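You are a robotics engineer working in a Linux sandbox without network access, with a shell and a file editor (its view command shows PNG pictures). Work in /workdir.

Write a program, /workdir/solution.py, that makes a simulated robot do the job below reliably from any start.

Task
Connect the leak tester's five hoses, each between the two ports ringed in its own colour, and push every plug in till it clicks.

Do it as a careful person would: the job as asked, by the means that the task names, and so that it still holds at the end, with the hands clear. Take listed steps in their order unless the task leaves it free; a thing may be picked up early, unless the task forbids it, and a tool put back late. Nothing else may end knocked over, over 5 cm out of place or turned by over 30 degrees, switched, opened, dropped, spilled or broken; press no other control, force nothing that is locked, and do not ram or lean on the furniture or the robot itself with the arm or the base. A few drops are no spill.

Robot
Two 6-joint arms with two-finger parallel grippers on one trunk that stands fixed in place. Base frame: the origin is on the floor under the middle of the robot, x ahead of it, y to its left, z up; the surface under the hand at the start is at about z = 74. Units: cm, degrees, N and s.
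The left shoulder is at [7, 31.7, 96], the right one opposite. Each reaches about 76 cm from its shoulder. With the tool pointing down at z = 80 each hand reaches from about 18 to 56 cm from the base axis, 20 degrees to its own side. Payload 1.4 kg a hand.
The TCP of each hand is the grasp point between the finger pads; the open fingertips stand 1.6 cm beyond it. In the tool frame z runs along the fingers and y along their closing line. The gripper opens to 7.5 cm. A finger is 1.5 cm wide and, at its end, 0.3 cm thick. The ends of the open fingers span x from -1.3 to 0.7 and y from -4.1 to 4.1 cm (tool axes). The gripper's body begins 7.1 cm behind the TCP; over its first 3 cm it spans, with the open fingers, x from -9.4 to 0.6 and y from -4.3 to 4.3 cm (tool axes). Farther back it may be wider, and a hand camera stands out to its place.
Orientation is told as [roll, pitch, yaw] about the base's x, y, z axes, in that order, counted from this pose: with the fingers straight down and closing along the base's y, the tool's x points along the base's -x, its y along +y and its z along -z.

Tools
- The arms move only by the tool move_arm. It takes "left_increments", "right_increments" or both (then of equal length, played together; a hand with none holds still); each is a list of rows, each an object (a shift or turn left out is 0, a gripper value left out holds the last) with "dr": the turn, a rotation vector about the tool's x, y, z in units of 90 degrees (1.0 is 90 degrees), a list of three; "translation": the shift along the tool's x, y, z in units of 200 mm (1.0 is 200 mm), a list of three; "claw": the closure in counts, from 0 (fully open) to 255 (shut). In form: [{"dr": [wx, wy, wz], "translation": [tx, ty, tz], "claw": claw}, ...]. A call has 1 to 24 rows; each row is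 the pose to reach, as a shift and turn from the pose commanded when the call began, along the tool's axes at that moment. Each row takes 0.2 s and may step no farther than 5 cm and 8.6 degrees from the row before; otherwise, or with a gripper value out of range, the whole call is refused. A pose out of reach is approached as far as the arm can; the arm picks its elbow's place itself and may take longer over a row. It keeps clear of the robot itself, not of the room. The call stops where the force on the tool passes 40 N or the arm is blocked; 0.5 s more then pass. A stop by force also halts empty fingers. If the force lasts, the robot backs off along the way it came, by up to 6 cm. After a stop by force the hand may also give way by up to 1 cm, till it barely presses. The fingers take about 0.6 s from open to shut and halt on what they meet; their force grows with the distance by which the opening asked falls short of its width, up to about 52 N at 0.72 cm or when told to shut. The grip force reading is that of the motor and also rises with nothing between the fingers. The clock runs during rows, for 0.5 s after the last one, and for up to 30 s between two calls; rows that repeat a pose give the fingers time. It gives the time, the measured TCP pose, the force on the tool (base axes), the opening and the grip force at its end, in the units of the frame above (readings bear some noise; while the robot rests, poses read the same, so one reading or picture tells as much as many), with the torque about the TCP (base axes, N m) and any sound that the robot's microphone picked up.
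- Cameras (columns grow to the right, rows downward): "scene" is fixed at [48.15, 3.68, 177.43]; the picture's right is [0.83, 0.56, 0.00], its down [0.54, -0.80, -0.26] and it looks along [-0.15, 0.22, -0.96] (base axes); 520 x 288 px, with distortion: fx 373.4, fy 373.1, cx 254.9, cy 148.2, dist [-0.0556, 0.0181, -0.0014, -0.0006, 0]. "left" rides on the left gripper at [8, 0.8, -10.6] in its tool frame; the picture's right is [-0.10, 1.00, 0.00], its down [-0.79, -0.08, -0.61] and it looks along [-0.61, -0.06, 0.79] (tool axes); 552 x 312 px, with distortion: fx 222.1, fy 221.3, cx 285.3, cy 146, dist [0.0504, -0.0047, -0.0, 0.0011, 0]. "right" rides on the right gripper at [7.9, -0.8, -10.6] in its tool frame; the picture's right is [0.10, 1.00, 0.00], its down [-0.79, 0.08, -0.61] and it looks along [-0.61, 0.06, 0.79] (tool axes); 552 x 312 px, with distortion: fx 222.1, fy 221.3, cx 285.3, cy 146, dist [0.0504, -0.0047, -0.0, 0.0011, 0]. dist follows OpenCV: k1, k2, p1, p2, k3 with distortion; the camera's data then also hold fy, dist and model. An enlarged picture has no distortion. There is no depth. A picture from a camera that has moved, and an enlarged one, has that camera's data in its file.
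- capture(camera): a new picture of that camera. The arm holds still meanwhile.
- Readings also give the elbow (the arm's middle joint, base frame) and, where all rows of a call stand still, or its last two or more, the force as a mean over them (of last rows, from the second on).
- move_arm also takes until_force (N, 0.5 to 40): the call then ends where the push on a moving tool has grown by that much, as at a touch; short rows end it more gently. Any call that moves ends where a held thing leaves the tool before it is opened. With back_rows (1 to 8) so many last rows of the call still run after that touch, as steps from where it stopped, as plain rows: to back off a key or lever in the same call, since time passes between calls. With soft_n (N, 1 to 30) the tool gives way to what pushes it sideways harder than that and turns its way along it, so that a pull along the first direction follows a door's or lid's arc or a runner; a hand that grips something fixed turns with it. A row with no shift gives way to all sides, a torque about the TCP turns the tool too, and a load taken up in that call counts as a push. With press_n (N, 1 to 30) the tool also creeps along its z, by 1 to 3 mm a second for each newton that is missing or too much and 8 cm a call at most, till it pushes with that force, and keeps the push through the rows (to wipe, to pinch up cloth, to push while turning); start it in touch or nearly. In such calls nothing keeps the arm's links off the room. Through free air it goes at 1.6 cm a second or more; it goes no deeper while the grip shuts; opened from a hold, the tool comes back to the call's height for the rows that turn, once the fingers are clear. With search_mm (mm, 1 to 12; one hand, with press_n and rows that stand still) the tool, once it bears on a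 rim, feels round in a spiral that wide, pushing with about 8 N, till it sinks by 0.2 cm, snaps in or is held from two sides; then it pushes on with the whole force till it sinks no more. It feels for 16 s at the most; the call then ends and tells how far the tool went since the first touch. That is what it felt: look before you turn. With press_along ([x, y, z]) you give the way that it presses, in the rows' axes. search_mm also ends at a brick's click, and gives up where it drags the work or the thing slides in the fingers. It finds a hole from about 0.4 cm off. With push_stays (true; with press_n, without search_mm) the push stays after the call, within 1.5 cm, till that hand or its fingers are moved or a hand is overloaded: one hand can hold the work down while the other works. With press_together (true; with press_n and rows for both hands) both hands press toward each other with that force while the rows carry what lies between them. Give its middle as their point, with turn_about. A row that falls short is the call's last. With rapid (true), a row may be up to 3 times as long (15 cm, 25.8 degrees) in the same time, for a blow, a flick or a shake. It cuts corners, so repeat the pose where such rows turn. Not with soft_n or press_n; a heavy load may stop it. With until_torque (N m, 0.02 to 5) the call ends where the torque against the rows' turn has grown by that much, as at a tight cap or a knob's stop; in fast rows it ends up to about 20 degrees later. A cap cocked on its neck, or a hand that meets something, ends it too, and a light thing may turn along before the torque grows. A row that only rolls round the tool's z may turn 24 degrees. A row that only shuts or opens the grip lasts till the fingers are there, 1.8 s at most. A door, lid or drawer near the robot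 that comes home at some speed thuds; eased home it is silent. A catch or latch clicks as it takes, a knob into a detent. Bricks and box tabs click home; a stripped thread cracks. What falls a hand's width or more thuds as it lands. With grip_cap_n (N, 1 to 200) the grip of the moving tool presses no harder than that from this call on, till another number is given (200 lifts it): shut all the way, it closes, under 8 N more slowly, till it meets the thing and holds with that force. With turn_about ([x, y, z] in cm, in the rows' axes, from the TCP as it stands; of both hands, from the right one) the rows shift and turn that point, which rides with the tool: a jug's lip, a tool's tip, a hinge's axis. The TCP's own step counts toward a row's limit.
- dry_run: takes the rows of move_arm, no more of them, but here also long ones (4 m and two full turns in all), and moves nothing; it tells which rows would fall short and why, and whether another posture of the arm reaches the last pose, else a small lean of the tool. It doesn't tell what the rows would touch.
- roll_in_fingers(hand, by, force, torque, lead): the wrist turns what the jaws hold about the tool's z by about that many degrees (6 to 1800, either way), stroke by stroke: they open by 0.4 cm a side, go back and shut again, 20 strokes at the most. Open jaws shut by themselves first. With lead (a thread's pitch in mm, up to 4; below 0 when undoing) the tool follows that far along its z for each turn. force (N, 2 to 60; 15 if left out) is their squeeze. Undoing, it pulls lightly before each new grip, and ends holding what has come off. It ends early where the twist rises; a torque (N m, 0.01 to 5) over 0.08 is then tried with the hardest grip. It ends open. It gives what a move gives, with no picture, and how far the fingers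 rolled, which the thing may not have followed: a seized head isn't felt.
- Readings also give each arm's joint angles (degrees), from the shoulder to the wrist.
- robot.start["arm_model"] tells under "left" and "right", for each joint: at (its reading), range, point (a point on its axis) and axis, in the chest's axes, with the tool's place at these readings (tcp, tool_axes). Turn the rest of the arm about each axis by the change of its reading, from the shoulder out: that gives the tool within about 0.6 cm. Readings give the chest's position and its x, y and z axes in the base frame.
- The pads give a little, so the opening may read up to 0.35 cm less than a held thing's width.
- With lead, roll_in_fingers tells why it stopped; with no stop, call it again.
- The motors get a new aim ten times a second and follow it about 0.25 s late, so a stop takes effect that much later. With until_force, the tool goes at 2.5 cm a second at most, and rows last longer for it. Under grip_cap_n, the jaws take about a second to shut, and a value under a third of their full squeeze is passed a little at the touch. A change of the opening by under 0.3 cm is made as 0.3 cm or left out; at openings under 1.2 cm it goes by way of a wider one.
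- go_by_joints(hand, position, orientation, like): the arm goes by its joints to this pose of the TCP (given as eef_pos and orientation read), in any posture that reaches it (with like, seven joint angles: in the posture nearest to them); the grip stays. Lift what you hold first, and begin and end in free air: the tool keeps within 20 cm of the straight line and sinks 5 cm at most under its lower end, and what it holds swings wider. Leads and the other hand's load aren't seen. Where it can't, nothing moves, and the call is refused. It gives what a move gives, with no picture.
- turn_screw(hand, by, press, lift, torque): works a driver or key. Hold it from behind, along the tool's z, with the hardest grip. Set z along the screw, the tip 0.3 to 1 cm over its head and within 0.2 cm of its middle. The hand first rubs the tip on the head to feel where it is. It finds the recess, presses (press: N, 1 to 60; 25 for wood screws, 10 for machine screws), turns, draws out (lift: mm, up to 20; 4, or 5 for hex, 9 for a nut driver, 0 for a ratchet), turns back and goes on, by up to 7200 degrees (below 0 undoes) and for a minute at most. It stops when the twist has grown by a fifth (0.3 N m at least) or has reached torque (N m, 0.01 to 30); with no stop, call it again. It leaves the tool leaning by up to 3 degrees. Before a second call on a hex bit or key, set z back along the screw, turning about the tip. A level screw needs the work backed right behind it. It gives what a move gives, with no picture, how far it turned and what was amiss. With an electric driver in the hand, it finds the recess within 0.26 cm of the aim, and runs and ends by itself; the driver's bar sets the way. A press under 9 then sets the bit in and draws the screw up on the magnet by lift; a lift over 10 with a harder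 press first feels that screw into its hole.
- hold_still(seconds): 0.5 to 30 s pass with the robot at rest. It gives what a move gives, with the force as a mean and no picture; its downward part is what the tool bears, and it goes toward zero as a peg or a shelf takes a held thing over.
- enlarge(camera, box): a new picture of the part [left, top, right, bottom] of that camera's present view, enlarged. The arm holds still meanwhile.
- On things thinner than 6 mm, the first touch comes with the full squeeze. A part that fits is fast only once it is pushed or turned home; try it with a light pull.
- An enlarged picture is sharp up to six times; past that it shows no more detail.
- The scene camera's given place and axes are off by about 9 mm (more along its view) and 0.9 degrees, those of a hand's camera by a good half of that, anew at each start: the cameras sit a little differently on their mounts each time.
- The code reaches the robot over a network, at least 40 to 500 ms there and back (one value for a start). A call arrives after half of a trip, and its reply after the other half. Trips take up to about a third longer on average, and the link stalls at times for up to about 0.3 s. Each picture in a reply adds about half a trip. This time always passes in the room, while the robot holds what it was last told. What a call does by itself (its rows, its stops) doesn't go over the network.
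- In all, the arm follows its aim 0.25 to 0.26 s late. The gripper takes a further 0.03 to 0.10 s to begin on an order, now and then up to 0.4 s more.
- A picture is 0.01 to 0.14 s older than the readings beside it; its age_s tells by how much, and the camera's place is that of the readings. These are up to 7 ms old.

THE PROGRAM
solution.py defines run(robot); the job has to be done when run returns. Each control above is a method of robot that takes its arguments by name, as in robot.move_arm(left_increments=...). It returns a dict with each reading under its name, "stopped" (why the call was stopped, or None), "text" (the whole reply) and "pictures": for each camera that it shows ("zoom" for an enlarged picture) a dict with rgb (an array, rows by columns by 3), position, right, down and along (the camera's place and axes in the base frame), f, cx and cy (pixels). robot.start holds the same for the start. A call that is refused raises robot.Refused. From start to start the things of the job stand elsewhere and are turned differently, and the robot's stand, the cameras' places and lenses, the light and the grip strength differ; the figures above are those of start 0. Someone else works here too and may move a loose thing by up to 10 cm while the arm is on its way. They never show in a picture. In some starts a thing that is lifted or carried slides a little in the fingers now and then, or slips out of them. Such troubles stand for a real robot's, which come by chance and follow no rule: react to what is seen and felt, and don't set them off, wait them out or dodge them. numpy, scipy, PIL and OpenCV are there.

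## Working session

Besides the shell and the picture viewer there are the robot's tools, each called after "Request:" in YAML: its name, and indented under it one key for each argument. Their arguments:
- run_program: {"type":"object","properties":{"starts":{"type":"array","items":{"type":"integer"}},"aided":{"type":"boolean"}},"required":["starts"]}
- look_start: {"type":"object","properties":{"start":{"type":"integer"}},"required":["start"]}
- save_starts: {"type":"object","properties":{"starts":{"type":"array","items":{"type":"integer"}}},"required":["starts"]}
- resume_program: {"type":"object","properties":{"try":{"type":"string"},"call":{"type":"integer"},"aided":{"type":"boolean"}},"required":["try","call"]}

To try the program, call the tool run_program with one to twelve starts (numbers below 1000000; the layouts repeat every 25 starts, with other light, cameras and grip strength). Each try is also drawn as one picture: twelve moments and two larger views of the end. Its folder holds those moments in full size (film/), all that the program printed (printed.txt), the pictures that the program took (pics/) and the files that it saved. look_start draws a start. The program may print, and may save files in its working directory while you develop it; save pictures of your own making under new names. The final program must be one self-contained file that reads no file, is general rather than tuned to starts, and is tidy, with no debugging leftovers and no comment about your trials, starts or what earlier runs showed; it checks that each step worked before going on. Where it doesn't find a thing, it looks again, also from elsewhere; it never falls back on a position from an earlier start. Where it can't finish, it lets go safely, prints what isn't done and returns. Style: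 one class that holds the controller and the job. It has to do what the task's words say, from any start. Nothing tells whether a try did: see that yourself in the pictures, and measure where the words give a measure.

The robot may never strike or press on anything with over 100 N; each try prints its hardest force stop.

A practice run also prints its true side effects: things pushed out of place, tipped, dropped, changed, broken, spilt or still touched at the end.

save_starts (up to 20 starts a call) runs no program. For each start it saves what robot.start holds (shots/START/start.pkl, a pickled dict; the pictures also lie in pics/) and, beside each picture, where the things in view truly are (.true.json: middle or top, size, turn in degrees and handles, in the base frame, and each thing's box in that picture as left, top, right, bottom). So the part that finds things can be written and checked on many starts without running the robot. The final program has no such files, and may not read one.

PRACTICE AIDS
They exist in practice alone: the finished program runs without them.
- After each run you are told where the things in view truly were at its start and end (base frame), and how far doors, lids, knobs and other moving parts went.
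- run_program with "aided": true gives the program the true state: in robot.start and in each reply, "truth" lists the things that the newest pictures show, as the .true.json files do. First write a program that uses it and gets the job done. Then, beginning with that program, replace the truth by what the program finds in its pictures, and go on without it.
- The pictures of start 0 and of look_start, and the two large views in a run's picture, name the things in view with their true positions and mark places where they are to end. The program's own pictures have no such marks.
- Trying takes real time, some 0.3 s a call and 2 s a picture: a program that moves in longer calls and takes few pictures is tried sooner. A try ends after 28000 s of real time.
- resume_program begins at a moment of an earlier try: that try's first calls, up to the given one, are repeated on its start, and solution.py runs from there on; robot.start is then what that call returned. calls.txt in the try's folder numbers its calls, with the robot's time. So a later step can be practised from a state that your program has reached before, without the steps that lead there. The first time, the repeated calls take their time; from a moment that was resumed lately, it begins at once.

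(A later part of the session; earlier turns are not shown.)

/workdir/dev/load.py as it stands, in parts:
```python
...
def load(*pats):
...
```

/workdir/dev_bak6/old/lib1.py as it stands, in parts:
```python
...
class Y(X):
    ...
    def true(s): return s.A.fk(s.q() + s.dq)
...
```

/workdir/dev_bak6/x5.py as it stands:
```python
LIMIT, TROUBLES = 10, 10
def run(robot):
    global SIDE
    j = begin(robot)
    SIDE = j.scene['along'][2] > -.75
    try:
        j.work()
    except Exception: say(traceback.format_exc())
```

```bash
cd /workdir; sed -n 401,722p dev/job.py; cat dev/dbg.py dev/x5.py
```

```text
        self.check_hold()

    def is_upright(self):
        return UPRIGHT_LEANS[0] < lean(self.held[1]) < UPRIGHT_LEANS[1]

    def stand_up(self, colour, key):
        """Turns the held plug until it points nearly along the fingers."""
        yaw, lane = self.tester[1], PORTS[key][1]
        side = np.sign(self.lane(colour) - lane) or (1 if lane < 0 else -1)
        if not self.trust and lean(self.held[1]) > UPRIGHT_LEANS[1]:
            self.measure_hold(colour)
        for _ in range(4):
            if self.is_upright():
                return
            if self.tester_local(self.p)[0] < 11:
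                self.lift_clear(self.table + 18)
            if lean(self.held[1]) > 15:
                self.pivot(self.on_tester([CAP_FACE, lane, 0]), yaw + 180, 1, 21)
            else:
                flank = self.on_tester([15, lane + side * CHAMBER_RADIUS, CHAMBER_AXIS - .3])
                self.pivot(flank, yaw + side * 90, -1, max(-8 - 7 * self.pivots, -25))
                self.pivots += 1
            self.measure_hold(colour)
        if not self.is_upright():
            raise RuntimeError(f'the {colour} plug does not stand up in the fingers')

    # -------------------------------------------------------- seating a plug

    def port_heading(self, colour, key, swung=0):
        """A heading that keeps the hand off the robot and the arches, and leaves the held hose its way."""
        wished = 180 if key[0] == BLOCKS else 125 * np.sign(self.lane(colour) - PORTS[key][1])
        arches = [np.linspace(PORTS[self.ports[BLOCKS, other]], PORTS[self.ports[MANIFOLD, other]], 9) + 11 * UP
                  for other in COLOURS if key[0] == BLOCKS and not self.open_ports(other)]

        def cost(heading):
            p, R = self.upright(heading, self.port(key) - SLEEVE_FRONT * UP)
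            room = self.clearance(p + hand_points(GRASP_OPENING) @ R.T).min()
            x, y, _ = ((self.on_tester(np.reshape(arches, (-1, 3))) - p) @ R).T
            return (abs(heading - self.tester[1] - wished - swung) / 20 + np.minimum(1.6 - x, 5.3 - np.abs(y)).max(initial=0)
                    + 10 * max(-room, 0) + 50 * (not (self.reachable(p, R) and self.reachable(p + 6 * UP, R))))

        return min(self.tester[1] + wished + np.arange(-55, 56, 5), key=cost)

    def upright(self, heading, place):
        """The pose that has the held plug upright with its tip at a place."""
        R = attitude(heading, -lean(self.held[1]))
        return place - R @ self.held[0], R

    def hover(self, colour, key, heading):
        """Holds the plug over its port and measures both; gives the port's place, or None if it is not seen."""
        port = self.port(key)
        height = 11 if key[0] == MANIFOLD and self.tester_local(self.p)[0] > 6 else 5
        if norm((self.p - port)[:2]) > 3:
            via = [self.raised(self.p, self.R, port[2] + height + 3), self.upright(heading, port + UP * height)]
        else:
            via = [(self.p + 2 * UP, self.R)] * int(self.p[2] < port[2] + 5)
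        self.settle(*self.upright(heading, port + UP * 4.5), .5, 3, via=via, step=3)
        seen = fit_ring(self.measure_hold(colour), colour, port)
        self.side_view(port + 6 * UP, 70)  #dbg
        say('ring', None if seen is None else seen - port, 'heading', round(wrap(heading - self.tester[1])))  #dbg
        return seen

    def set_down(self, heading, aim, height):
        """Lowers the tip from a height over a place until it touches; gives where it is then."""
        tip = self.held[0]
        self.settle(*self.upright(heading, aim + height * UP), .1, 4, point=tip, step=1)
        say('aimed', self.p + self.R @ tip - aim)  #dbg
        if height > .5: self.low_look(aim)  #dbg
        for depth in (.3, .8, 1.3):
            self.go(*self.upright(heading, aim - depth * UP), step=.6)
            touch = self.p + self.R @ tip
            if touch[2] > aim[2] - depth + .12:
                break
        return touch

    def press_home(self, heading, touch, port, gauged):
        """Pushes ever harder while the tip seems to go in, until it clicks; gives the depth it had under a medium push.

        Once the hold is gauged by touch, a tip that stays level with the port is known to be beside the hole.
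        """
        place, depths = touch, []
        for force in (7, 14, 21, 27, 33):
            self.go(*self.upright(heading, np.r_[touch[:2], place[2]]), step=.8, push=(-force * UP, touch))
            place = self.p + self.R @ self.held[0]
            depths.append(port[2] - place[2] - FLAT_GIVE)
            say('push', force, place - port, 'snap' in self.heard, self.reply[self.side + '_ft_force'])  #dbg
            beside = (force == 14 and gauged and depths[1] < .25
                      or force == 21 and depths[2] - depths[0] < (.25 if depths[2] > .5 else .5))
            if 'snap' in self.heard or beside or norm((place - touch)[:2]) > .9:
                break
        self.go(*self.upright(heading, np.r_[touch[:2], place[2] + .15]), step=1.5)
        return depths[:2][-1]

    def feel_in(self, heading, port):
        """Tries place after place on a port, the likeliest first; tells whether the plug went in and clicked.

        The tip's distance from the camera is known least well; the height at which a miss rests puts that right.
        """
        spots = np.array([(x, y, 0) for x, y in product(np.arange(-.5, .51, .05), repeat=2)])

        def near(place, radius):
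            return np.exp(-.5 * ((spots - place)[:, :2] ** 2).sum(1) / radius ** 2)

        self.dbg_port = port  #dbg
        chance, drift = near(.05 * level(heading), .18), np.zeros(3)
        self.heard.discard('snap')
        for tries in range(7):
            aim = port + max(spots, key=lambda spot: chance @ near(spot, .12))
            touch = self.set_down(heading, aim - drift, .4 if tries else .55)
            say('touch', tries, touch - port, aim - port)  #dbg
            drift = (drift + .4 * (touch - aim)) * [1, 1, 0]
            depth = self.press_home(heading, touch, port, tries > 0)
            if 'snap' in self.heard:
                return True
            if not tries or abs(depth) > .4:
                sight = self.R @ (self.held[0] - self.lens.origin)
                error = np.clip(depth, -.8, 1.4) * sight / sight[2]
                self.held, touch = (self.held[0] + error @ self.R, self.held[1]), touch + error
                self.off_pad = np.clip(beside_pad(*self.held), -.8, .8)
                say('gauged', round(depth, 2), round(self.off_pad, 2))  #dbg
                if abs(depth) > .7 or tries:
                    self.trust = min(self.trust, .1)
                    return False
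            chance *= 1 - .9 * near(touch - port, .13)
        return False

    def seat(self, colour, key):
        """Stands the held plug up, pushes it into its port and lets go."""
        self.pivots, unseen = 0, 0
        self.dbg_colour = colour  #dbg
        for swung in (0, 0, 15, -15, 0, 15, -15):
            self.stand_up(colour, key)
            heading = self.port_heading(colour, key, swung)
            port = self.hover(colour, key, heading)
            unseen += port is None
            if not self.trust and swung:
                self.assume(-20, off_pad=self.off_pad)
            if not (self.trust and self.is_upright()):
                continue
            if unseen > 2:
                raise RuntimeError(f'the {colour} ring is not where it was')
            if self.feel_in(heading, self.port(key) if port is None else port):
                self.seated.add(key)
                self.expected = None
                self.set_grip(GRASP_OPENING)
                self.held = None
                self.lift_clear(self.table + 23)
                self.side_view(self.port(key) + 6 * UP, 90)  #dbg
                return
        raise RuntimeError(f'the {colour} plug did not click')

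    def lift_clear(self, height):
        """Lifts the hand from among the arches; if one hangs on it, the hand backs down and rises elsewhere."""
        p, R = self.p, self.R
        ahead, out = unit(R[:, 0] * [1, 1, 0]), level(self.tester[1])
        low = p + UP * np.clip(self.tester[0][2] + 6 - p[2], -2, 3.5)
        via = []
        for shift in (0 * out, -4 * ahead, 5 * out, 3 * ahead, 9 * out - 3 * ahead):
            try:
                if via:
                    self.go(low + shift, R, via, step=2)
                self.go(*self.raised(p + shift, R, height), **dict(until_force=6) if len(self.seated) > 2 else {})
                return
            except RuntimeError:
                say('hooked', self.reply[self.side + '_ft_force'])  #dbg
                via = [(low + shift, R)]
        self.go(*self.raised(self.p, R, height), step=2)

    def hang_anew(self, colour):
        """Draws out a hose's one seated plug, lifts the hose from where it lies and seats it afresh."""
        key = next(self.ports[row, colour] for row in (BLOCKS, MANIFOLD) if self.ports[row, colour] in self.seated)
        say('anew', colour, key)  #dbg
        self.seated.discard(key)
        self.assume(10, GRIP_PLACE)
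        p, R = self.upright(self.port_heading(colour, key), self.port(key) - SLEEVE_FRONT * UP)
        self.seated.add(key)
        self.held = None
        behind = p - 4 * unit(R[:, 0] * [1, 1, 0])
        self.claw = claw_for(3.4)
        self.travel(behind + .6 * UP, R, tolerance=.4)
        self.settle(p, R, .25, 3, step=1.2)
        self.close_on(colour, -UP, GRIP_PLACE)
        self.set_grip(0)
        self.heard.discard('pop')
        start = self.p
        for force in (8, 14, 20, 26, 32):
            self.go(start + .5 * UP, R, step=.8, push=(force * UP, p))
            say('unplug', force, self.p - start, self.heard)  #dbg
            if 'pop' in self.heard or self.p[2] > start[2] + 2:
                break
        else:
            self.go(start, R, step=1.5)
            raise RuntimeError(f'the {colour} plug does not come out')
        self.heard.discard('pop')
        self.seated.discard(key)
        self.lift_clear(self.table + 26)
        R = attitude(self.tester[1] + 180, 15)
        far, near = (self.raised(self.on_tester([x, self.lane(colour), z - PORT_HEIGHT]) - R @ PAD, R, self.table + z)
                     for x, z in ((31, 25), (25, 6)))
        self.go(*near, via=[far], step=2.5)
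        self.side_view(self.p, 90)  #dbg
        self.seat(colour, self.ports[BLOCKS, colour])

    # ---------------------------------------------------------------- the job

    def next_plug(self):
        """Colour, sleeve middle and tip direction of the plug to take next; a hose that is begun comes first."""
        expected, self.expected = self.expected, None
        plug = expected and self.measure_plug(*expected)
        if not plug:
            self.check_tester()
            expected = self.survey(self.begun() or [colour for colour in COLOURS if self.open_ports(colour)])
            plug = self.measure_plug(*expected)
        if not plug:
            self.tried.append(expected[1])
            raise RuntimeError(f'the {expected[0]} plug was lost from sight')
        return expected[0], *plug

    def connect_next(self):
        """Takes the next plug and seats it."""
        if 'pop' in self.heard:
            self.check_seats()
        begun = self.begun()
        if begun and (self.setbacks > 2 or self.open_ports(begun[0])[0][0] == BLOCKS):
            colour, self.setbacks = begun[0], 0
            self.check_tester()
            self.hang_anew(colour)
        else:
            colour, middle, axis = self.next_plug()
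            if not self.take(colour, middle, axis):
                return
            if begun:
                self.go(*self.raised(self.p, self.R, self.table + 9), step=2)
            else:
                self.hang_out(self.lane(colour))
            self.seat(colour, self.open_ports(colour)[0])
        self.setbacks = 0
        if colour in self.begun():
            self.expected = colour, self.on_tester([30, self.lane(colour), -2.7]), unit(level(self.tester[1]) - .8 * UP)

    def check_seats(self):
        """Looks at the ports from several sides, and strikes out those that show empty: twice, or once after a pop."""
        least = 1 if 'pop' in self.heard else 2
        self.heard.discard('pop')
        empty = [key for view in self.port_views() for key, _ in self.match_rings(find_rings(view), 2)]
        say('seats', empty)  #dbg
        self.seated = {key for key in self.seated if empty.count(key) < least}

    def put_down(self):
        """Lays what the hand holds on the table in front of the tester, and lifts the hand clear."""
        if self.opening < SLEEVE_GRIP[0]:
            self.held = None
        if self.tester_local(self.p)[0] < 11:
            if not self.held:
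                self.set_grip(GRASP_OPENING)
            self.lift_clear(self.table + 18)
        if self.held and not self.begun():
            return self.lay_out()
        if self.held:
            colour = self.begun()[0]
            for x, tilt in product((30, 28, 26), (-15, -30)):
                place = self.on_tester([x, self.lane(colour), 3.6 - PORT_HEIGHT])
                R = attitude(self.tester[1] + 180, tilt)
                if self.reachable(place - R @ PAD, R):
                    break
            self.travel(place - R @ PAD, R, self.table + 14)
            self.expected = colour, place - 1.5 * UP, unit(level(self.tester[1]) - UP)
        self.release()

    def prepare(self):
        self.find_tester()
        self.calibrate()
        self.check_tester()
        self.home = self.on_tester(TESTER_MIDDLE)

    def step(self):
        """Does the next thing that is to do; tells whether the job is done."""
        if self.home is None:
            self.prepare()
        self.reset_command()
        if not self.seated:
            self.make_room()
        self.mark()  #dbg
        if len(self.seated) < len(PORTS):
            self.connect_next()
            return False
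        self.check_seats()
        return len(self.seated) == len(PORTS)

    def attempt(self, action):
        """The result of an action, or None after a mishap."""
        try:
            return action()
        except (RuntimeError, self.robot.Refused) as trouble:
            print(f'Setback: {trouble}')
            say('TROUBLE', trouble)  #dbg
            self.reset_command()
            self.setbacks += 1
            return None

    def work(self):
        """Seats plug after plug; after a mishap it lets go and looks afresh."""
        done, mishaps = False, 0
        while not done and self.reply['clock'] < TIME_LIMIT and mishaps < MOST_MISHAPS:
            done = self.attempt(self.step)
            if done is None:
                mishaps += 1
                self.let_go()
        if self.side:
            self.attempt(lambda: self.travel(*self.rest_pose(), height=self.table + 28))
        missing = [f'the {colour} plug at the {("manifold", "block")[row]}' for row, colour in product((BLOCKS, MANIFOLD), COLOURS)
                   if self.ports.get((row, colour)) not in self.seated]
        print('Not done: ' + ', '.join(missing) if missing else 'All ten plugs have clicked home.')
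        say('END', len(self.seated), self.reply['clock'])  #dbg

    def let_go(self):
        for _ in range(3):
            if self.home is not None:
                self.attempt(self.put_down)
            if not self.held:
                return
        self.attempt(self.release)


import pickle, traceback, os, time
T0e = os.times().elapsed
np.set_printoptions(precision=2, suppress=True, linewidth=200)
LOG = open('log.txt', 'w')
SIDE = False
def say(*a): print(*a, file=LOG, flush=True)
class Counted:
    def __init__(s, robot, n=0): s.robot, s.n, s.start, s.Refused = robot, n, robot.start, robot.Refused
    def __getattr__(s, name):
        f = getattr(s.robot, name)
        def call(**k):
            s.n += 1
            return f(**k)
        return call
def _trace(self, tag):
    r = self.reply; heard = [l for l in r['text'].split('\n') if not l.startswith(('left_', 'right_', 'chest', 'clock', 'truth', 'stopped', 'stops so'))]
    pad = self.p + self.R @ PAD
    say('  .', self.robot.n, 't', r['clock'], 'w', round(os.times().elapsed - T0e), 'pad', self.tester_local(pad) if self.tester else pad, 'lag', (self.read_pose(r)[0] - self.command[0]).round(1), 'F', r[self.side + '_ft_force'], 'op', self.opening, 'q', self.q.round(0), r['stopped'] or '', *heard)
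def _seen(self, r):
    self.truth = r.get('truth', [])
    say('  . pic', self.robot.n)
def _keep(self, tag, view, **more):
    d = dict(tag=tag, rgb=np.uint8(np.clip(view.rgb, 0, 255)), f=view.f, centre=view.centre, origin=view.origin, axes=view.axes, p=self.p, R=self.R, opening=self.opening,
             tester=self.tester, table=self.table, seated=set(self.seated), truth=getattr(self, 'truth', []), n=self.robot.n, **more)
    pickle.dump(d, open('data.pkl', 'ab'))
def _side(self, P, w=45):
    if not SIDE: return
    c = self.scene; u, v = (lambda l: np.array([c['cx'], c['cy']]) + c['f'] * l[:2] / l[2])(np.array([c['right'], c['down'], c['along']]) @ (P - c['position']))
    u, v = np.clip(u, w, 520 - w), np.clip(v, w * .56, 288 - w * .56)
    self.robot.enlarge(camera='scene', box=[int(u - w), int(v - w * .56), int(u + w), int(v + w * .56)]); say('  . side', self.robot.n)
def _low(self, aim):
    view = self.look(self.p + self.R @ (self.held[0] - .5 * self.held[1]), 18)
    self.keep('low', view, colour=self.dbg_colour, held=self.held, port=self.dbg_port)
    seen = fit_ring(view, self.dbg_colour, self.dbg_port)
    say('low', None if seen is None else on_plane(view, project(view, seen), self.dbg_port[2]) - self.dbg_port, None if seen is None else round(seen[2] - self.dbg_port[2], 2))
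HoseJob.low_look = _low
def _mark(self):
    say('== mark', self.robot.n, sorted(self.seated))
    pickle.dump({k: v for k, v in self.__dict__.items() if k != 'robot'}, open('state_%d.pkl' % self.robot.n, 'wb'))
HoseJob.trace, HoseJob.seen, HoseJob.keep, HoseJob.side_view, HoseJob.mark = _trace, _seen, _keep, _side, _mark
def begin(robot, resume=None):
    j = HoseJob(Counted(robot))
    if resume:
        j.__dict__.update(pickle.load(open('/workdir/runs/%s/state_%d.pkl' % resume, 'rb'))); j.robot.n = resume[1]
    else:
        j.scene = {k: np.array(v) for k, v in robot.start['pictures']['scene'].items() if k in ('cx', 'cy', 'f', 'right', 'down', 'along', 'position')}
    return j
TIME_LIMIT, MOST_MISHAPS = 1400, 10
def run(robot):
    global SIDE
    j = begin(robot)
    SIDE = j.scene['along'][2] > -.75
    try:
        j.work()
    except Exception: say(traceback.format_exc())
```

```bash
cd /workdir; cat dev/geo.py dev/plug.py
```

```text
"""Connects the five hoses of a leak tester, each between the two ports of its colour.

Lengths are in cm, angles in degrees, forces in N. A hand's attitude is told by
its heading (the way that its camera side faces), its tilt (fingers towards the
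heading) and its roll (fingers to the side).
"""
from itertools import combinations, product
from math import acos, asin, atan2, cos, degrees, radians, sin
from types import SimpleNamespace

import cv2
import numpy as np
from scipy import ndimage
from scipy.optimize import least_squares
from scipy.spatial.transform import Rotation

UP = np.array([0., 0., 1.])
TOOL_DOWN = np.diag([-1., 1., -1.])


# ---------------------------------------------------------------- geometry

def norm(v):
    return float(np.sqrt(np.dot(v, v)))


def unit(v):
    return np.asarray(v, float) / max(norm(v), 1e-9)


def cross(a, b):
    return np.array([a[1] * b[2] - a[2] * b[1], a[2] * b[0] - a[0] * b[2], a[0] * b[1] - a[1] * b[0]])


def wrap(angle):
    return (angle + 180) % 360 - 180


def turn(axis, angle):
    """Rotation about a unit axis."""
    x, y, z = axis
    skew = np.array([[0, -z, y], [z, 0, -x], [-y, x, 0]])
    return np.eye(3) + sin(radians(angle)) * skew + (1 - cos(radians(angle))) * skew @ skew


def from_vector(v):
    return turn(unit(v), norm(v))


def to_vector(rotation):
    return Rotation.from_matrix(rotation).as_rotvec(degrees=True)


def orthonormal(columns):
    u, _, v = np.linalg.svd(np.array(columns, float).T)
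    return u @ v


def swing(axis, a, b):
    """Signed angle about an axis from a to b."""
    return degrees(atan2(axis @ cross(a, b), a @ b - (a @ axis) * (b @ axis)))


def level(heading):
    return np.array([cos(radians(heading)), sin(radians(heading)), 0.])


def bearing(v):
    return degrees(atan2(v[1], v[0]))


def attitude(heading, tilt=0., roll=0.):
    """Tool axes; the roll is about the level line of the heading."""
    ahead = level(heading)
    upright = np.stack([ahead, cross(-UP, ahead), -UP], 1)
    return turn(ahead, roll) @ upright @ turn((0, 1, 0), tilt)


# -------------------------------------------------------------- kinematics

def make_arm(model, chest):
    """Geometry of one arm at the joint readings of its model."""
    joints = [j for j, axis in enumerate(model['axis']) if any(axis)]
    at, limits, points, axes = (np.array(model[key], float)[joints] for key in ('at', 'range', 'point', 'axis'))
    axes /= np.linalg.norm(axes, axis=1)[:, None]
    points += chest
    upper, fore = points[2] - points[1], points[3] - points[2]
    bend = swing(axes[1], upper, fore)
    limits[2, 0] = at[2] - bend + 10
    return SimpleNamespace(at=at, limits=limits, points=points, axes=axes, upper=upper, fore=fore, bend=bend,
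                           wrist=points[5] + axes[5] * ((points[4] - points[5]) @ axes[5]),
                           tcp=np.array(model['tcp']) + chest, tool=orthonormal(model['tool_axes']))


def forward(arm, q):
    """TCP, tool axes, joint axes and points on them at the joint angles q."""
    rotation, shift, axes, points = np.eye(3), np.zeros(3), [], []
    for axis, point, angle in zip(arm.axes, arm.points, q - arm.at):
        axes.append(rotation @ axis)
        points.append(rotation @ point + shift)
        rotation = rotation @ turn(axis, angle)
        shift = points[-1] - rotation @ point
    return rotation @ arm.tcp + shift, rotation @ arm.tool, np.array(axes), np.array(points)


def inverse(arm, p, R):
    """Joint angles for a pose; out of reach, the elbow comes out straight."""
    axes, points, pitch_axis = arm.axes, arm.points, arm.axes[1]
    whole = R @ arm.tool.T
    wrist = p + whole @ (arm.wrist - arm.tcp)
    pan = swing(axes[0], arm.wrist - points[0], wrist - points[0])
    undo = turn(axes[0], -pan)
    wrist, whole = points[0] + undo @ (wrist - points[0]), undo @ whole
    last = whole @ axes[5]
    side = degrees(asin(np.clip(last @ pitch_axis, -1, 1)) - asin(axes[5] @ pitch_axis))
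    side *= np.sign(pitch_axis @ cross(axes[4], axes[5]))
    pitch = swing(pitch_axis, turn(axes[4], side) @ axes[5], last)
    lead = turn(pitch_axis, pitch)
    spin = swing(axes[5], arm.tool[:, 0], (lead @ turn(axes[4], side)).T @ whole @ arm.tool[:, 0])
    span = wrist - lead @ (arm.wrist - points[3]) - points[1]
    a, b = norm(arm.upper), norm(arm.fore)
    elbow = degrees(acos(np.clip((span @ span - a * a - b * b) / (2 * a * b), -1, 1))) - arm.bend
    shoulder = swing(pitch_axis, arm.upper + turn(pitch_axis, elbow) @ arm.fore, span)
    return wrap(arm.at + [pan, shoulder, elbow, pitch - shoulder - elbow, side, spin])


def joint_margin(arm, q):
    return float(np.minimum(q - arm.limits[:, 0], arm.limits[:, 1] - q).min())


def ramp(value, none, full):
    return np.clip((value - none) / (full - none), 0, 1)


def likeness(view, colour):
    """How surely each pixel of a white-balanced view has a hose's colour, from 0 to 1."""
    hue, saturation, value = cv2.split(cv2.cvtColor(cv2.GaussianBlur(view.rgb, (0, 0), .8) / 255, cv2.COLOR_RGB2HSV))
    if colour == 'white':
        sure = ramp(saturation, .115, .045) * ramp(value / np.median(value), .5, .75)
    else:
        middle, spread, rich = dict(red=(0, 14, .48), yellow=(47, 9, .48), green=(135, 35, .36), blue=(218, 22, .44))[colour]
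        sure = ramp(saturation, .46 * rich, rich) * ramp(np.abs(wrap(hue - middle)), spread + 8, spread) * ramp(value, .05, .12)
    return np.float32(sure)


def closed(view, sure, distance):
    """Fills the gap that the metal ferrule leaves between a sleeve and its hose."""
    size = 2 * int(.25 * view.f / distance + .5) + 1
    mask = np.uint8(sure > .5)
    return np.maximum(sure, cv2.morphologyEx(mask, cv2.MORPH_CLOSE, cv2.getStructuringElement(cv2.MORPH_ELLIPSE, (size, size))) - mask)


def spot_sleeves(view, sure, height):
    """Pixels at the middles of blobs that are about as thick as a plug's sleeve at a height."""
    pixels = np.stack(np.meshgrid(np.arange(sure.shape[1]), np.arange(sure.shape[0])), -1)
    away = (on_plane(view, pixels, height) - view.origin) @ view.axes[:, 2]
    depth = cv2.distanceTransform(np.uint8(closed(view, sure, np.median(away)) > .5), cv2.DIST_L2, cv2.DIST_MASK_PRECISE) - .5
    radius = depth * away / view.f
    peak = ndimage.maximum_filter(radius, int(2.6 * view.f / np.median(away)) + 1)
    labels, _ = ndimage.label(radius > np.maximum(.64 * SLEEVE_RADIUS, .75 * peak))
    spots = []
    for k, box in enumerate(ndimage.find_objects(labels)):
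        core = np.where(labels[box] == k + 1, radius[box], 0)
        extent = np.hypot(*core.shape) * away[box].mean() / view.f
        if .72 * SLEEVE_RADIUS < core.max() < 1.9 * SLEEVE_RADIUS and extent < 9:
            weight = np.maximum(core - .75 * core.max(), 0)[..., None]
            spots.append((pixels[box] * weight).sum((0, 1)) / weight.sum())
    return spots


def outline_axes(view, middles, axes):
    """For each plug: its tip direction, the way to its outline's side and the way that its front end bulges."""
    to_camera = view.origin - middles
    side = np.cross(axes, to_camera)
    side /= np.linalg.norm(side, axis=1)[:, None] + 1e-9
    return np.stack([axes, side, np.cross(side, axes) * -np.sign((axes * to_camera).sum(1))[:, None]], 1)


def score_plugs(view, sure, middles, axes):
    """How well plugs with these sleeve middles and tip directions suit a view: 1.5 at best."""
    frames = outline_axes(view, middles, axes)
    sure = closed(view, sure, norm(middles[0] - view.origin))

    def shown(places):
        return sample(sure, project(view, middles[:, None] + np.array(places, float) @ frames))

    inside = shown([(s, t, 0) for s in (-1.05, -.5, 0, .5, 1.05) for t in (-.5, 0, .5)]
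                   + [(s * 1.15, t, s * .3) for s in (-1, 1) for t in (-.42, .42)])
    outside = shown([(s, t, 0) for s in (-1.1, -.4, .4, 1.1) for t in (-.95, .95)]
                    + [(s * 1.6, t, s * .5) for s in (-1, 1) for t in (-.62, .62)] * 2)
    hose = shown([(s, t, 0) for s in (-2.5, -3, -3.5) for t in (-.25, 0, .25)]).reshape(-1, 3, 3).max(2)
    ahead = shown([(s, 0, .3) for s in (3, 3.5)])
    return inside.mean(1) - outside.mean(1) + .5 * (hose.mean(1) - ahead.mean(1))


def directions(dips, step=10):
    return np.array([level(h) * cos(radians(dip)) - UP * sin(radians(dip)) for dip in dips for h in range(0, 360, step)])


def resting_height(axes):
    """Height of the sleeve's middle over a level floor that the plug touches."""
    down, flat = np.abs(axes[..., 2]), np.hypot(axes[..., 0], axes[..., 1])
    return np.maximum(SLEEVE_MIDDLE * down + NIPPLE_RADIUS * flat, (SLEEVE_MIDDLE - SLEEVE_FRONT) * down + SLEEVE_RADIUS * flat)


def spot_plugs(view, colour, table, dips=(0,)):
    """Score, sleeve middle and tip direction of the plugs that a view seems to show resting on the table."""
    sure = likeness(view, colour)
    axes = np.repeat(directions(dips), 3, 0)
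    slides = np.resize([-.3, 0, .3], len(axes))[:, None] * axes
    found = []
    for pixel in spot_sleeves(view, sure, table + 1):
        middles = on_plane(view, pixel, table + resting_height(axes)[:, None]) + slides
        scores = score_plugs(view, sure, middles, axes)
        best = np.argmax(scores)
        if scores[best] > .85 and in_frame(view, pixel, 6):
            found.append((scores[best], middles[best], axes[best]))
    return sorted(found, key=lambda plug: -plug[0])


def plug_axes(axis):
    """Rows: the tip direction and two directions across it."""
    across = unit(cross(axis, UP if abs(axis[2]) < .8 else level(0)))
    return np.array([axis, across, cross(axis, across)])


def sleeve_outline(view, middle, axis, count=56):
    """Points of the sleeve's outline in the plug's own axes, their pixels and their outward normals."""
    half = SLEEVE_MIDDLE - SLEEVE_FRONT
    around = np.linspace(0, 2 * np.pi, 48, endpoint=False)
    rims = np.concatenate([np.c_[np.full(48, s * (half - inset)), radius * np.cos(around), radius * np.sin(around)]
                           for s in (-1, 1) for inset, radius in ((0, SLEEVE_RADIUS - .1), (.1, SLEEVE_RADIUS))])
    pixels = project(view, middle + rims @ plug_axes(axis))
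    hull = cv2.convexHull(np.float32(pixels), returnPoints=False).ravel()
    hull = np.r_[hull, hull[0]]
    edges = np.diff(pixels[hull], axis=0)
    lengths = np.linalg.norm(edges, axis=1) + 1e-9
    along = np.r_[0, np.cumsum(lengths)]
    stations = (np.arange(count) + .5) / count * along[-1]
    k = np.searchsorted(along, stations) - 1
    local = rims[hull[k]] + (rims[hull[k + 1]] - rims[hull[k]]) * ((stations - along[k]) / lengths[k])[:, None]
    normals = edges[k][:, ::-1] * [1, -1] / lengths[k, None]
    outline = project(view, middle + local @ plug_axes(axis))
    return local, outline, normals * np.sign(((outline - outline.mean(0)) * normals).sum())


def fit_plug(views, images, middle, axis, reaches, prior, play=0.):
    """Fits the sleeve's outline to edges. Gives its middle, its tip direction and the share of the outline found.

    prior(middle, axis) gives further weighted misses; each view may be off by about play cm.
    """
    share = 0.
    for reach in reaches:
        own, marks = plug_axes(axis), []
        for view, image in zip(views, images):
            local, pixels, normals = sleeve_outline(view, middle, axis)
            scale = view.f / ((middle - view.origin) @ view.axes[:, 2])
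            offsets, slopes = find_edges(image, pixels, normals, max(reach * scale, 1.5))
            side = own @ unit(cross(axis, view.origin - middle))
            near_end = local[:, 0] * (axis @ (view.origin - middle)) > 0
            hidden = (np.abs(local @ side) < .45) & (near_end | (image.ndim == 2))
            weight = ramp(slopes, *((.02, .1) if image.ndim == 2 else (2, 8))) * in_frame(view, pixels)
            marks.append((view, local[~hidden], (pixels + normals * offsets[:, None])[~hidden], normals[~hidden], weight[~hidden], scale))

        def posed(x):
            return middle + x[:3], own @ from_vector(x[3] * own[1] + x[4] * own[2]).T

        def gaps(x):
            place, axes = posed(x)
            return [((project(view, place + local @ axes) - edge) * normals).sum(1) / scale + play * normals @ x[5 + 2 * k:7 + 2 * k]
                    for k, (view, local, edge, normals, _, scale) in enumerate(marks)]

        def misses(x):
            place, axes = posed(x)
            fits = [np.arcsinh(gap / noise) * mark[4] for gap, mark in zip(gaps(x), marks)]
            return np.concatenate([np.sign(f) * np.sqrt(2 * np.log1p(f * f / 2)) for f in fits] + [x[5:], prior(place, axes[0])])

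        noise = max(reach / 4, .02)
        x = least_squares(misses, np.zeros(5 + 2 * len(views)), x_scale=[.1] * 3 + [3] * 2 + [1] * 2 * len(views), max_nfev=12).x
        share = np.mean([np.mean((np.abs(gap) < .05 + .7 / mark[5]) * (mark[4] > .3)) for gap, mark in zip(gaps(x), marks)])
        middle, axis = posed(x)[0], posed(x)[1][0]
    return middle, axis, share


def meet(lines):
    """Point nearest to two lines, each a point and a direction, and the gap between them."""
    (a, u), (b, v) = lines
    s, t = np.linalg.lstsq(np.c_[u, -v], b - a, rcond=None)[0]
    return (a + s * u + b + t * v) / 2, norm(a + s * u - b - t * v)


def refine_plug(views, colour, middle, axis, table):
    """Fits a plug that rests on the table or above it."""
    resting = middle[2] < table + resting_height(axis) + .5

    def prior(place, way):
        height = place[2] - table - resting_height(way)
        return [min(height, 0) / .05, resting * height / .15, resting * (abs(axis[2]) < .2) * way[2] / .1]

    return fit_plug(views, [likeness(view, colour) for view in views], middle, axis, (.4, .15), prior, .1)[:2]


def match_plug(views, colour, guess, table, is_free):
    """Sleeve middle and tip direction of a plug that two of the views show at a free place near a guess, or None."""
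    sures = [likeness(view, colour) for view in views]
    lines = [[(view.origin, rays(view, pixel)) for pixel in spot_sleeves(view, sure, guess[2])] for view, sure in zip(views, sures)]
    axes = np.repeat(directions((0, 15, 30, 45, 60, 75, -15)), 3, 0)
    slides = np.resize([-.3, 0, .3], len(axes))[:, None] * axes
    best = None
    for i, j in combinations(range(len(views)), 2):
        for pair in product(lines[i], lines[j]):
            middle, gap = meet(pair)
            if gap > 1 or not table - .5 < middle[2] < table + 16 or norm(middle - guess) > 14 or not is_free(middle):
                continue
            scores = (score_plugs(views[i], sures[i], middle + slides, axes) + score_plugs(views[j], sures[j], middle + slides, axes)) / 2
            k = np.argmax(scores)
            merit = scores[k] - .02 * norm(middle - guess) - .15 * (middle[2] > table + 3.5)
            if scores[k] > .8 and (best is None or merit > best[0]):
                best = merit, [views[i], views[j]], middle + slides[k], axes[k]
    return best and refine_plug(best[1], colour, *best[2:], table)


def lean(axis):
    """Angle of a direction in tool axes from the fingers' own, towards the camera."""
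    return degrees(atan2(axis[0], axis[2]))


def beside_pad(tip, axis):
    """How far a held plug's axis passes from the middle of the pads, away from the camera."""
    return cross(tip - PAD, axis)[1]


def held_edges(view, tips, axes):
    """Pixels and normals of the edges of plugs that are held between the fingers."""
    side = np.cross(axes, view.origin - tips)
    side /= np.linalg.norm(side, axis=1)[:, None]
    frames = np.stack([-axes, np.cross(side, axes), side], 1)
    places, radii, angles, on_rim = HELD_EDGES.T
    pixels, further = (project(view, tips[:, None] + np.c_[s, radii * np.cos(a), radii * np.sin(a)] @ frames)
                       for s, a in ((places, np.radians(angles)), (places + .05 * (1 - on_rim), np.radians(angles + 3 * on_rim))))
    normals = (further - pixels)[..., ::-1] * [1, -1]
    return pixels, normals / np.linalg.norm(normals, axis=2, keepdims=True)


def refine_held(view, image, tip, angle, off_pad):
    """Fits a held plug's edges. Gives the share of them that was found, the tip and the tip direction."""
    x = np.r_[tip, angle, 0, 0]
    on_rim = HELD_EDGES[:, 3] > 0
    covered = np.sign(HELD_EDGES[:, 2]) * ~on_rim * (HELD_EDGES[:, 1] > .6)

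    def axis_of(x):
        return turn((1, 0, 0), x[4]) @ turn((0, 1, 0), x[3]) @ UP

    def gaps(x):
        return ((held_edges(view, x[None, :3], axis_of(x)[None])[0][0] - edges) * normals).sum(1) + x[5] * covered

    def misses(x):
        fits = gaps(x) * weights / (reach / 5)
        aside = beside_pad(x[:3], axis_of(x)) - off_pad * axis_of(x)[2]
        return np.r_[np.sign(fits) * np.sqrt(2 * np.log1p(fits ** 2 / 2)), x[1] / .3, x[4] / 1.5, x[5] / .7, aside / .13]

    for reach in (4, 3, 2, 2):
        pixels, normals = (part[0] for part in held_edges(view, x[None, :3], axis_of(x)[None]))
        offsets, steps = find_edges(image, pixels, normals, reach)
        edges, weights = pixels + normals * offsets[:, None], ramp(steps, 1, 4) * in_frame(view, pixels)
        x = least_squares(misses, x, x_scale=[.1] * 3 + [2] * 3, max_nfev=8).x
    found = (np.abs(gaps(x)) < 1) & (weights > .3)
    return min(found.mean(), found[on_rim].mean()), x[:3], axis_of(x)


def fit_held(view, colour, expected, off_pad):
    """Merit, tip and tip direction of the plug between the fingers, from a view in tool axes.

    It is expected at about a lean, and about so far from the middle of the pads.
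    """
    image = 60 * np.log(view.rgb + 12)
    slopes = [cv2.Sobel(cv2.GaussianBlur(image, (0, 0), 1.3), -1, *way) / 8 for way in ((1, 0), (0, 1))]
    leans = np.arange(np.clip(expected - 35, -20, 55), np.clip(expected + 35, 20, 90), 2.5)
    grid = np.array(list(product(leans, np.arange(1.5, 4.1, .08), off_pad + np.array([-.3, 0, .3]))))
    axes, across = (np.c_[np.sin(angles), 0 * angles, np.cos(angles)] for angles in np.radians([grid[:, 0], grid[:, 0] - 90]))
    tips = PAD + grid[:, 1:2] * axes + grid[:, 2:] * across
    pixels, normals = held_edges(view, tips, axes)
    steps = np.linalg.norm(sample(slopes[0], pixels) * normals[..., :1] + sample(slopes[1], pixels) * normals[..., 1:], axis=2)
    facing = np.cross(axes, [0, -1, 0])[:, None] * np.array([[.7], [.7], [.7], [.4], [.4]])
    shown = sample(likeness(view, colour), project(view, tips[:, None] - axes[:, None] * np.array([[1.5], [2.5], [3.6], [.3], [4.3]]) + facing))
    scores = np.sqrt(ramp(steps, 1, 12)).mean(1) + shown @ [.06, .06, .06, -.04, -.04]
    fits = []
    for _ in range(3):
        best = np.argmax(scores)
        share, tip, axis = refine_held(view, image, tips[best], grid[best, 0], off_pad)
        fits.append((share + scores[best], share, tip, axis))
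        scores[(np.abs(grid[:, 0] - grid[best, 0]) < 7) & (np.abs(grid[:, 1] - grid[best, 1]) < .3)] = -1
    merit, share, tip, axis = max(fits, key=lambda fit: fit[0])
    say('held', colour, 'score', round(merit - share, 2), 'share', round(share, 2), 'tip', tip, 'lean', np.array([lean(axis), -degrees(asin(axis[1]))]))  #dbg
    return merit, tip, axis
```

```bash
cd /workdir; cat dev/x6.py; ls runs | tail -20; head -c 2500 runs/033*/log.txt; cat dev/s.py
```

```text
import re
def run(robot):
    j = begin(robot)
    for side in ('right', 'left'):
        j.use_arm(side)
        j.travel(*j.rest_pose(), height=j.table + 28)
    j.travel(np.array([30., 35, 92]), attitude(180, -10))
    p0, R0 = j.command
    first = True
    for y in (24, 31.7, 39, 50):
      for x in (19, 21, 23):
        out = []
        for heading, tilt in ((180, -10), (150, -10), (125, -10), (110, -10), (95, -10), (80, -10), (125, 5), (125, -25), (-125, -10), (-95, -10)):
            R = attitude(heading, tilt)
            zs = np.arange(86, 73.9, -1)
            rows = [dict(dr=list(to_vector(R0.T @ R) / 90), translation=list(R0.T @ (np.array([x, y, z]) - p0) / 20)) for z in zs]
            try:
                r = robot.dry_run(left_increments=rows)
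            except robot.Refused as e:
                say('refused', e); continue
            if first and 'short' in r['text']: say(r); first = False
            m = re.search(r'row (\d+)', r['text'])
            out.append('%2d%s' % (zs[int(m[1]) - 1] + 1, 'b' if 'body' in r['text'] else 'j') if m else ' --')
        say(y, x, *out)
031_start14
031_start16
031_start2
031_start20
031_start24
031_start3
031_start9
032_start0
032_start12
032_start15
032_start17
032_start18
032_start19
032_start21
032_start23
032_start4
032_start5
032_start6
032_start7
033_start5
  . 2 t 5.3 w 5 pad [ 21.54 -48.61 102.99] lag [-0.2  0.1 -0.1] F [0.5, 0.8, -1.9] op 7.49 q [-50.  -5.  95.  80.  90.  -0.]  right joints allow a turn about the tool's z of: [120.0, -120.0]
  . err 2 False 0.04 0.41 -0.56 0.05 -0.09 0.04 0.0 0.0 0.0 0.0 0.0 0.0 0.0 0.0 0.0 0.0 0.0 0.0 -50.06 -5.41 95.2 80.32 90.09 -0.05
  . 4 t 8.9 w 9 pad [ 21.68  48.62 103.07] lag [-0.  -0.1  0. ] F [-0.9, -0.4, -1.0] op 7.49 q [-50.  -5.  95.  81.  90.  -0.]  left joints allow a turn about the tool's z of: [120.0, -120.0]
  . err 4 False -0.34 -0.02 0.04 -0.32 -0.29 0.06 0.0 0.0 0.0 0.0 0.0 0.0 0.0 0.0 0.0 0.0 0.0 0.0 -49.67 -4.98 94.6 80.68 90.29 -0.07
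  . 5 t 11.4 w 11 pad [30.59 35.15 91.45] lag [0.1 0.1 0.4] F [-0.2, -0.1, 0.7] op 7.49 q [-11.  -4. 121.  53.  88. -11.]  left joints allow a turn about the tool's z of: [110.0, -140.0]
  . err 5 False 0.21 0.39 0.53 -0.38 -0.12 -0.11 0.0 0.0 0.0 0.0 0.0 0.0 0.0 0.0 0.0 0.0 0.0 0.0 -11.33 -4.41 120.74 53.33 88.2 -10.85
{'stopped': None, 'text': "left hand would fall short: row 1, 2, 3, 4, 5, 6, 7, 8, 9, 10, 11, 12, 13 (row 1: the arm would meet the robot's body; short by 7.5 cm and 0.0 degrees; no clear posture reaches the last pose from here; it does with the tool turned by [0.0, 30.0, 0.0] degrees about the base axes)", 'left hand would fall short': "row 1, 2, 3, 4, 5, 6, 7, 8, 9, 10, 11, 12, 13 (row 1: the arm would meet the robot's body; short by 7.5 cm and 0.0 degrees; no clear posture reaches the last pose from here; it does with the tool turned by [0.0, 30.0, 0.0] degrees about the base axes)", 'truth': [{'name': 'blue hose', 'centre': [45.0, 48.8, 74.4], 'corners': [[45.0, 62.8, 74.7], [45.0, 62.8, 74.7], [45.0, 34.8, 74.7], [45.0, 34.8, 74.7]], 'top_z': 74.7}, {'name': 'blue plug', 'centre': [45.0, 65.1, 74.7], 'size': [1.4, 1.4, 4.6], 'yaw': 0.0, 'tilt': 90, 'foot_top_z': [74.0, 75.4]}, {'name': 'blue plug', 'centre': [45.0, 32.5, 74.7], 'size': [1.4, 1.4, 4.6], 'yaw': 180.0, 'tilt': 90, 'foot_top_z': [74.0, 75.4]}, {'name': 'red hose', 'centre': [55.6, 43.1, 74.4], 'corners': [[54.5, 57.0, 74.7], [54.5, 57.0, 74.7], [58.3, 29.4, 74.7], [58.3, 29.4, 74.7]], 'top_z': 74.7}, {'name': 'red plug', 'centre': [54.6, 59.3, 74.7], 'size': [1.4, 1.4, 4.6], 'yaw': -2.0, 'tilt': 90, 'foot_top_z': [73.9, 75.5]}, {'name': 'red plug', 'centre': [58.9, 27.2, 74.7], 'size': [1.4, 1.4, 4.6], 'yaw': -172.0, 'tilt': 92, 'foot_top_z': [73.8, 75.7]}, {'name': 'white hose', 'centre':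 [54.0, 39.8, 74.7], 'corners': [[57.9, 53.3, 74# one line per step: s.py run [from-call [to-call]]
import sys,glob,re
lo=int(sys.argv[2]) if len(sys.argv)>2 else 0; hi=int(sys.argv[3]) if len(sys.argv)>3 else 1e9
num=lambda s:[float(x) for x in re.findall(r'-?\d+\.?\d*(?:e-?\d+)?',re.sub(r'np\.float\d+','',s))]
f1=lambda v:','.join('%.1f'%x for x in v); f0=lambda v:','.join('%.0f'%x for x in v)
import math
for d in sorted(glob.glob('/workdir/runs/'+sys.argv[1])):
    print('####',d.split('/')[-1],end=''); n=0; push=None; tb=False
    for l in open(d+'/log.txt'):
        m=re.match(r'  \. (\d+)',l)
        if m:
            n=int(m[1])
            if lo<=n<=hi and ' hand ' in l and 'stopped' not in l: print(' !%d:short'%n,end='')
            if lo<=n<=hi and ('stopped' in l or 'thud' in l or 'pop' in l or 'left the' in l): print(' !%d:%s'%(n,re.sub(r'.*\] |stopped in row.*?: |; the comm.*|\(the read.*','',l).strip()[-40:].replace('; the commanded pose is now the measured one','')),end='')
            continue
        if not lo<=n<=hi or l.startswith(('  . ','spotted','search','calib','aimed','picked','pull')): continue
        w=l.split(); v=num(l)
        if not w: continue
        if push and w[0]!='push': print(push,end=''); push=None
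        if w[0]=='==': print('\n%d(%d)'%(v[0],(len(v)-1)//2),end='')
        elif w[0]=='measured': print(' %s[%s h%d d%d]'%(w[1][0].upper(),f0(v[:2]),math.degrees(math.atan2(v[4],v[3])),-math.degrees(math.asin(max(-1,min(1,v[5]))))),end='')
        elif w[0]=='hover': print((' hov%.1f(%s)'%(v[0],f1(v[1:3])) if v[0]<1.1 or max(map(abs,v[1:3]))>.5 else '')+(' c%.0f'%v[4] if v[4]>2.5 else ''),end='')
        elif w[0]=='grasp': print(' at(%s)'%f1(v[:3]) if max(map(abs,v[:3]))>.45 else '',end='')
        elif w[0]=='held' and w[1]!='back': print(' φ%.0f%s'%(v[5],'?' if v[1]+v[0]<=1.3 else '~' if v[0]+v[1]<1.45 else ''),end='')
        elif w[0]=='held': print(' back(%s)'%f1(v),end='')
        elif w[0]=='pivot': print(' %s%.1f'%('C' if v[0]>0 else 'F',v[4]) if v[4]>.4 or v[4]<-.7 else ' C' if v[0]>0 else ' F',end='')
        elif w[0]=='ring': print(' noring' if len(v)<2 else ' ring(%s)'%f1(v[:3]) if max(map(abs,v[:3]))>.6 else '',end='')
        elif w[0] in('touch','room','low'): pass
        elif w[0]=='gauged': print(' g%.1f'%v[0] if abs(v[0])>.25 else '',end='')
        elif w[0]=='regrip': print(' rg%.1f'%v[2],end='')
        elif w[0]=='push': push=' OK%d'%v[0] if 'True' in l else ' x' if v[0]<22 else ' X%d(%s)'%(v[0],f1(v[1:4]))
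        elif w[0]=='TROUBLE': print(' T%d:%s'%(n,' '.join(w[1:]).replace('the ','').replace('plug ','')[:45]),end='')
        elif w[0]=='fetch': print(' fetch->%s'%f0(v[3:5]),end='')
        elif w[0]=='follow': print(' follow(%s)'%f1(v[:3]),end='')
        else: print(' '+' '.join(l.split())[:110],end='')
    print(push or '')
```

```bash
cd /workdir; cat dev/see.py | sed -n 1,159p | grep -n "^def \|\"\"\"" | head -40; for s in 0 4 5 6 7 12 15 17 18 19 21 23; do echo -n "$s: "; grep -A3 "^picked" runs/032_start$s/log.txt | grep -o "op [0-9.]*" | awk '{printf "%s ", $2}' | cut -c1-200; echo; done
```

```text
5:def project(view, points):
10:def rays(view, pixels):
15:def on_plane(view, pixels, height):
20:def sample(image, pixels):
26:def in_frame(view, pixels, margin=2):
30:def tint(rgb, colour):
31:    """How strongly each pixel shows a colour; white is told by brightness."""
39:def name_colour(rgb):
46:def find_edges(image, pixels, normals, reach):
47:    """Offset along each normal to the sharpest step, and that step's slope per pixel.
50:    """
61:def spot_rings(rgb):
62:    """Colour and ellipse of each ring that shows whole."""
86:def ring_middle(view, pixels):
87:    """Middle of the level ring whose rim shows at these pixels, and the share of them that fit."""
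99:def find_rings(view):
100:    """Colour and middle of each whole ring in a view."""
115:def circle(middle, radius, count=40):
119:def fit_tester(rings):
120:    """Origin, yaw and port colours of the tester, if the rings show enough of it."""
141:def fit_ring(view, colour, middle):
142:    """Middle of a ring near an expected place, from what shows of its rim; None if too little does."""
0: 1.27 1.27 2.64 2.64 1.28 1.27 1.25 1.25 1.27 1.27 1.25 1.24 1.25 1.25 1.24 1.24 1.27 1.27 1.24 1.24 1.28 1.27 1.25 1.24 1.27 1.27 1.27 1.27 1.27 1.27 1.27 1.27 1.27 1.27 

4: 0.99 0.04 1.27 1.27 1.25 1.25 1.27 1.27 1.26 1.26 1.26 1.26 1.26 1.25 1.25 1.27 1.27 1.27 1.27 1.27 1.27 1.27 1.27 1.27 

5: 1.25 1.25 2.64 2.64 1.25 1.29 1.25 1.25 1.25 1.25 1.25 1.29 1.25 1.25 1.25 1.29 1.29 1.25 1.25 1.25 1.25 1.25 1.25 1.25 1.25 1.25 1.25 1.25 1.25 1.25 1.25 

6: 1.26 1.26 1.26 1.26 1.26 1.26 1.26 1.26 1.26 1.26 1.26 1.26 1.26 1.29 1.22 1.22 1.26 1.26 1.26 1.26 

7: 1.27 1.27 1.27 1.27 1.27 1.27 1.25 1.25 1.18 1.18 1.27 1.27 1.23 1.23 1.22 1.22 1.18 1.18 1.25 1.25 1.25 1.25 1.27 1.23 1.23 

12: 1.27 1.27 1.25 1.25 1.27 1.27 1.25 1.25 1.27 1.27 1.23 1.23 1.25 1.25 1.25 1.25 1.27 1.27 1.25 1.25 

15: 1.27 1.27 1.25 1.23 1.25 0.0 1.27 1.27 1.29 1.27 1.27 1.27 1.25 1.25 1.27 1.27 1.29 1.29 1.25 1.25 1.27 1.27 1.25 1.25 

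17: 1.26 0.0 1.22 1.22 1.26 1.26 1.26 1.26 1.26 1.26 1.26 1.26 1.26 1.26 1.26 1.26 1.26 1.26 1.16 1.16 1.19 0.0 1.29 1.29 1.29 1.29 1.22 1.22 

18: 1.26 1.26 1.22 1.22 1.26 1.26 1.26 1.26 1.26 1.26 1.26 1.26 1.26 1.26 1.26 1.26 1.26 1.26 1.26 1.26 1.15 1.15 1.15 1.12 1.22 1.22 1.26 1.26 1.22 1.22 

19: 1.29 1.26 2.65 2.65 1.26 1.26 1.26 1.26 1.26 1.26 1.26 1.26 1.26 1.29 1.22 1.22 1.26 1.26 1.26 1.26 1.26 1.26 1.26 1.26 

21: 1.26 1.26 1.26 1.26 1.26 1.26 1.26 1.26 1.26 1.26 1.26 1.26 1.22 1.22 1.26 1.26 1.26 1.26 1.26 

23: 1.28 1.28 1.28 1.28 1.28 1.28 1.25 1.23 1.28 1.28 1.28 1.28 1.28 1.28 1.28 1.28 1.28 1.28 1.25 1.25 
```

```bash
cd /workdir; cat > tmp/t30.py <<'E'
import json,glob,numpy as np
for s in range(25):
    T={}
    for f in glob.glob(f'shots/{s}/pics/*scene*.true.json')+glob.glob(f'shots/{s}/*scene*.true.json'):
        d=json.load(open(f)); break
    things=d if isinstance(d,list) else d.get('things',d)
    if s==0: print([ (t['name']) for t in things]); print([t for t in things if 'tester' in t['name']][:1])
E
python3 tmp/t30.py; ls shots/0 shots/0/pics; cat dev/load.py dev/v.py
```

```text
['blue hose', 'blue plug', 'blue plug', 'red hose', 'red plug', 'red plug', 'white hose', 'white plug', 'white plug', 'green hose', 'green plug', 'green plug', 'yellow hose', 'yellow plug', 'yellow plug', 'worn segment']
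[]
shots/0:
pics
start.pkl

shots/0/pics:
000_left.json
000_left.png
000_left.true.json
000_right.json
000_right.png
000_right.true.json
000_scene.json
000_scene.png
000_scene.true.json
import sys,glob,json,pickle,re,os,time
exec(''.join(open('/workdir/dev/'+f).read() for f in ('geo.py','parts.py','see.py','plug.py') if os.path.exists('/workdir/dev/'+f)))
np.set_printoptions(precision=2,suppress=True,linewidth=170)
def load(*pats):
    out=[]
    for pat in pats:
      for d in sorted(glob.glob('/workdir/runs/'+pat+'/data.pkl')):
        f=open(d,'rb')
        while True:
            try: v=SimpleNamespace(**pickle.load(f))
            except EOFError: break
            v.rgb=np.float32(v.rgb);v.run=d.split('/')[-2];out.append(v)
    return out
def sheet(ims,cols,out='/workdir/tmp/a.png',s=1):
    ims=[cv2.resize(np.uint8(np.clip(i,0,255)),None,fx=s,fy=s,interpolation=cv2.INTER_AREA) for i in ims]
    ims=[i[...,::-1] if i.ndim==3 else np.dstack([i]*3) for i in ims]
    h=max(i.shape[0] for i in ims);w=max(i.shape[1] for i in ims);M=np.zeros(((len(ims)+cols-1)//cols*h,cols*w,3),np.uint8)
    for k,i in enumerate(ims): M[k//cols*h:k//cols*h+i.shape[0],k%cols*w:k%cols*w+i.shape[1]]=i
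    cv2.imwrite(out,M)
exec(open('/workdir/dev/load.py').read())
# usage: run tags a-b cols scale
a,b=[int(x) for x in sys.argv[3].split('-')]
D=[v for v in load(sys.argv[1]) if v.tag in sys.argv[2].split(',') and a<=v.n<=b]
ims=[]
for v in D:
    im=np.uint8(255*(v.rgb/255)**.8);cv2.putText(im,'%s %d %s'%(v.run[4:],v.n,v.tag),(3,16),0,.6,(255,0,255),1,cv2.LINE_AA);ims.append(im)
sheet(ims[:20],int(sys.argv[4]),s=float(sys.argv[5]))
```

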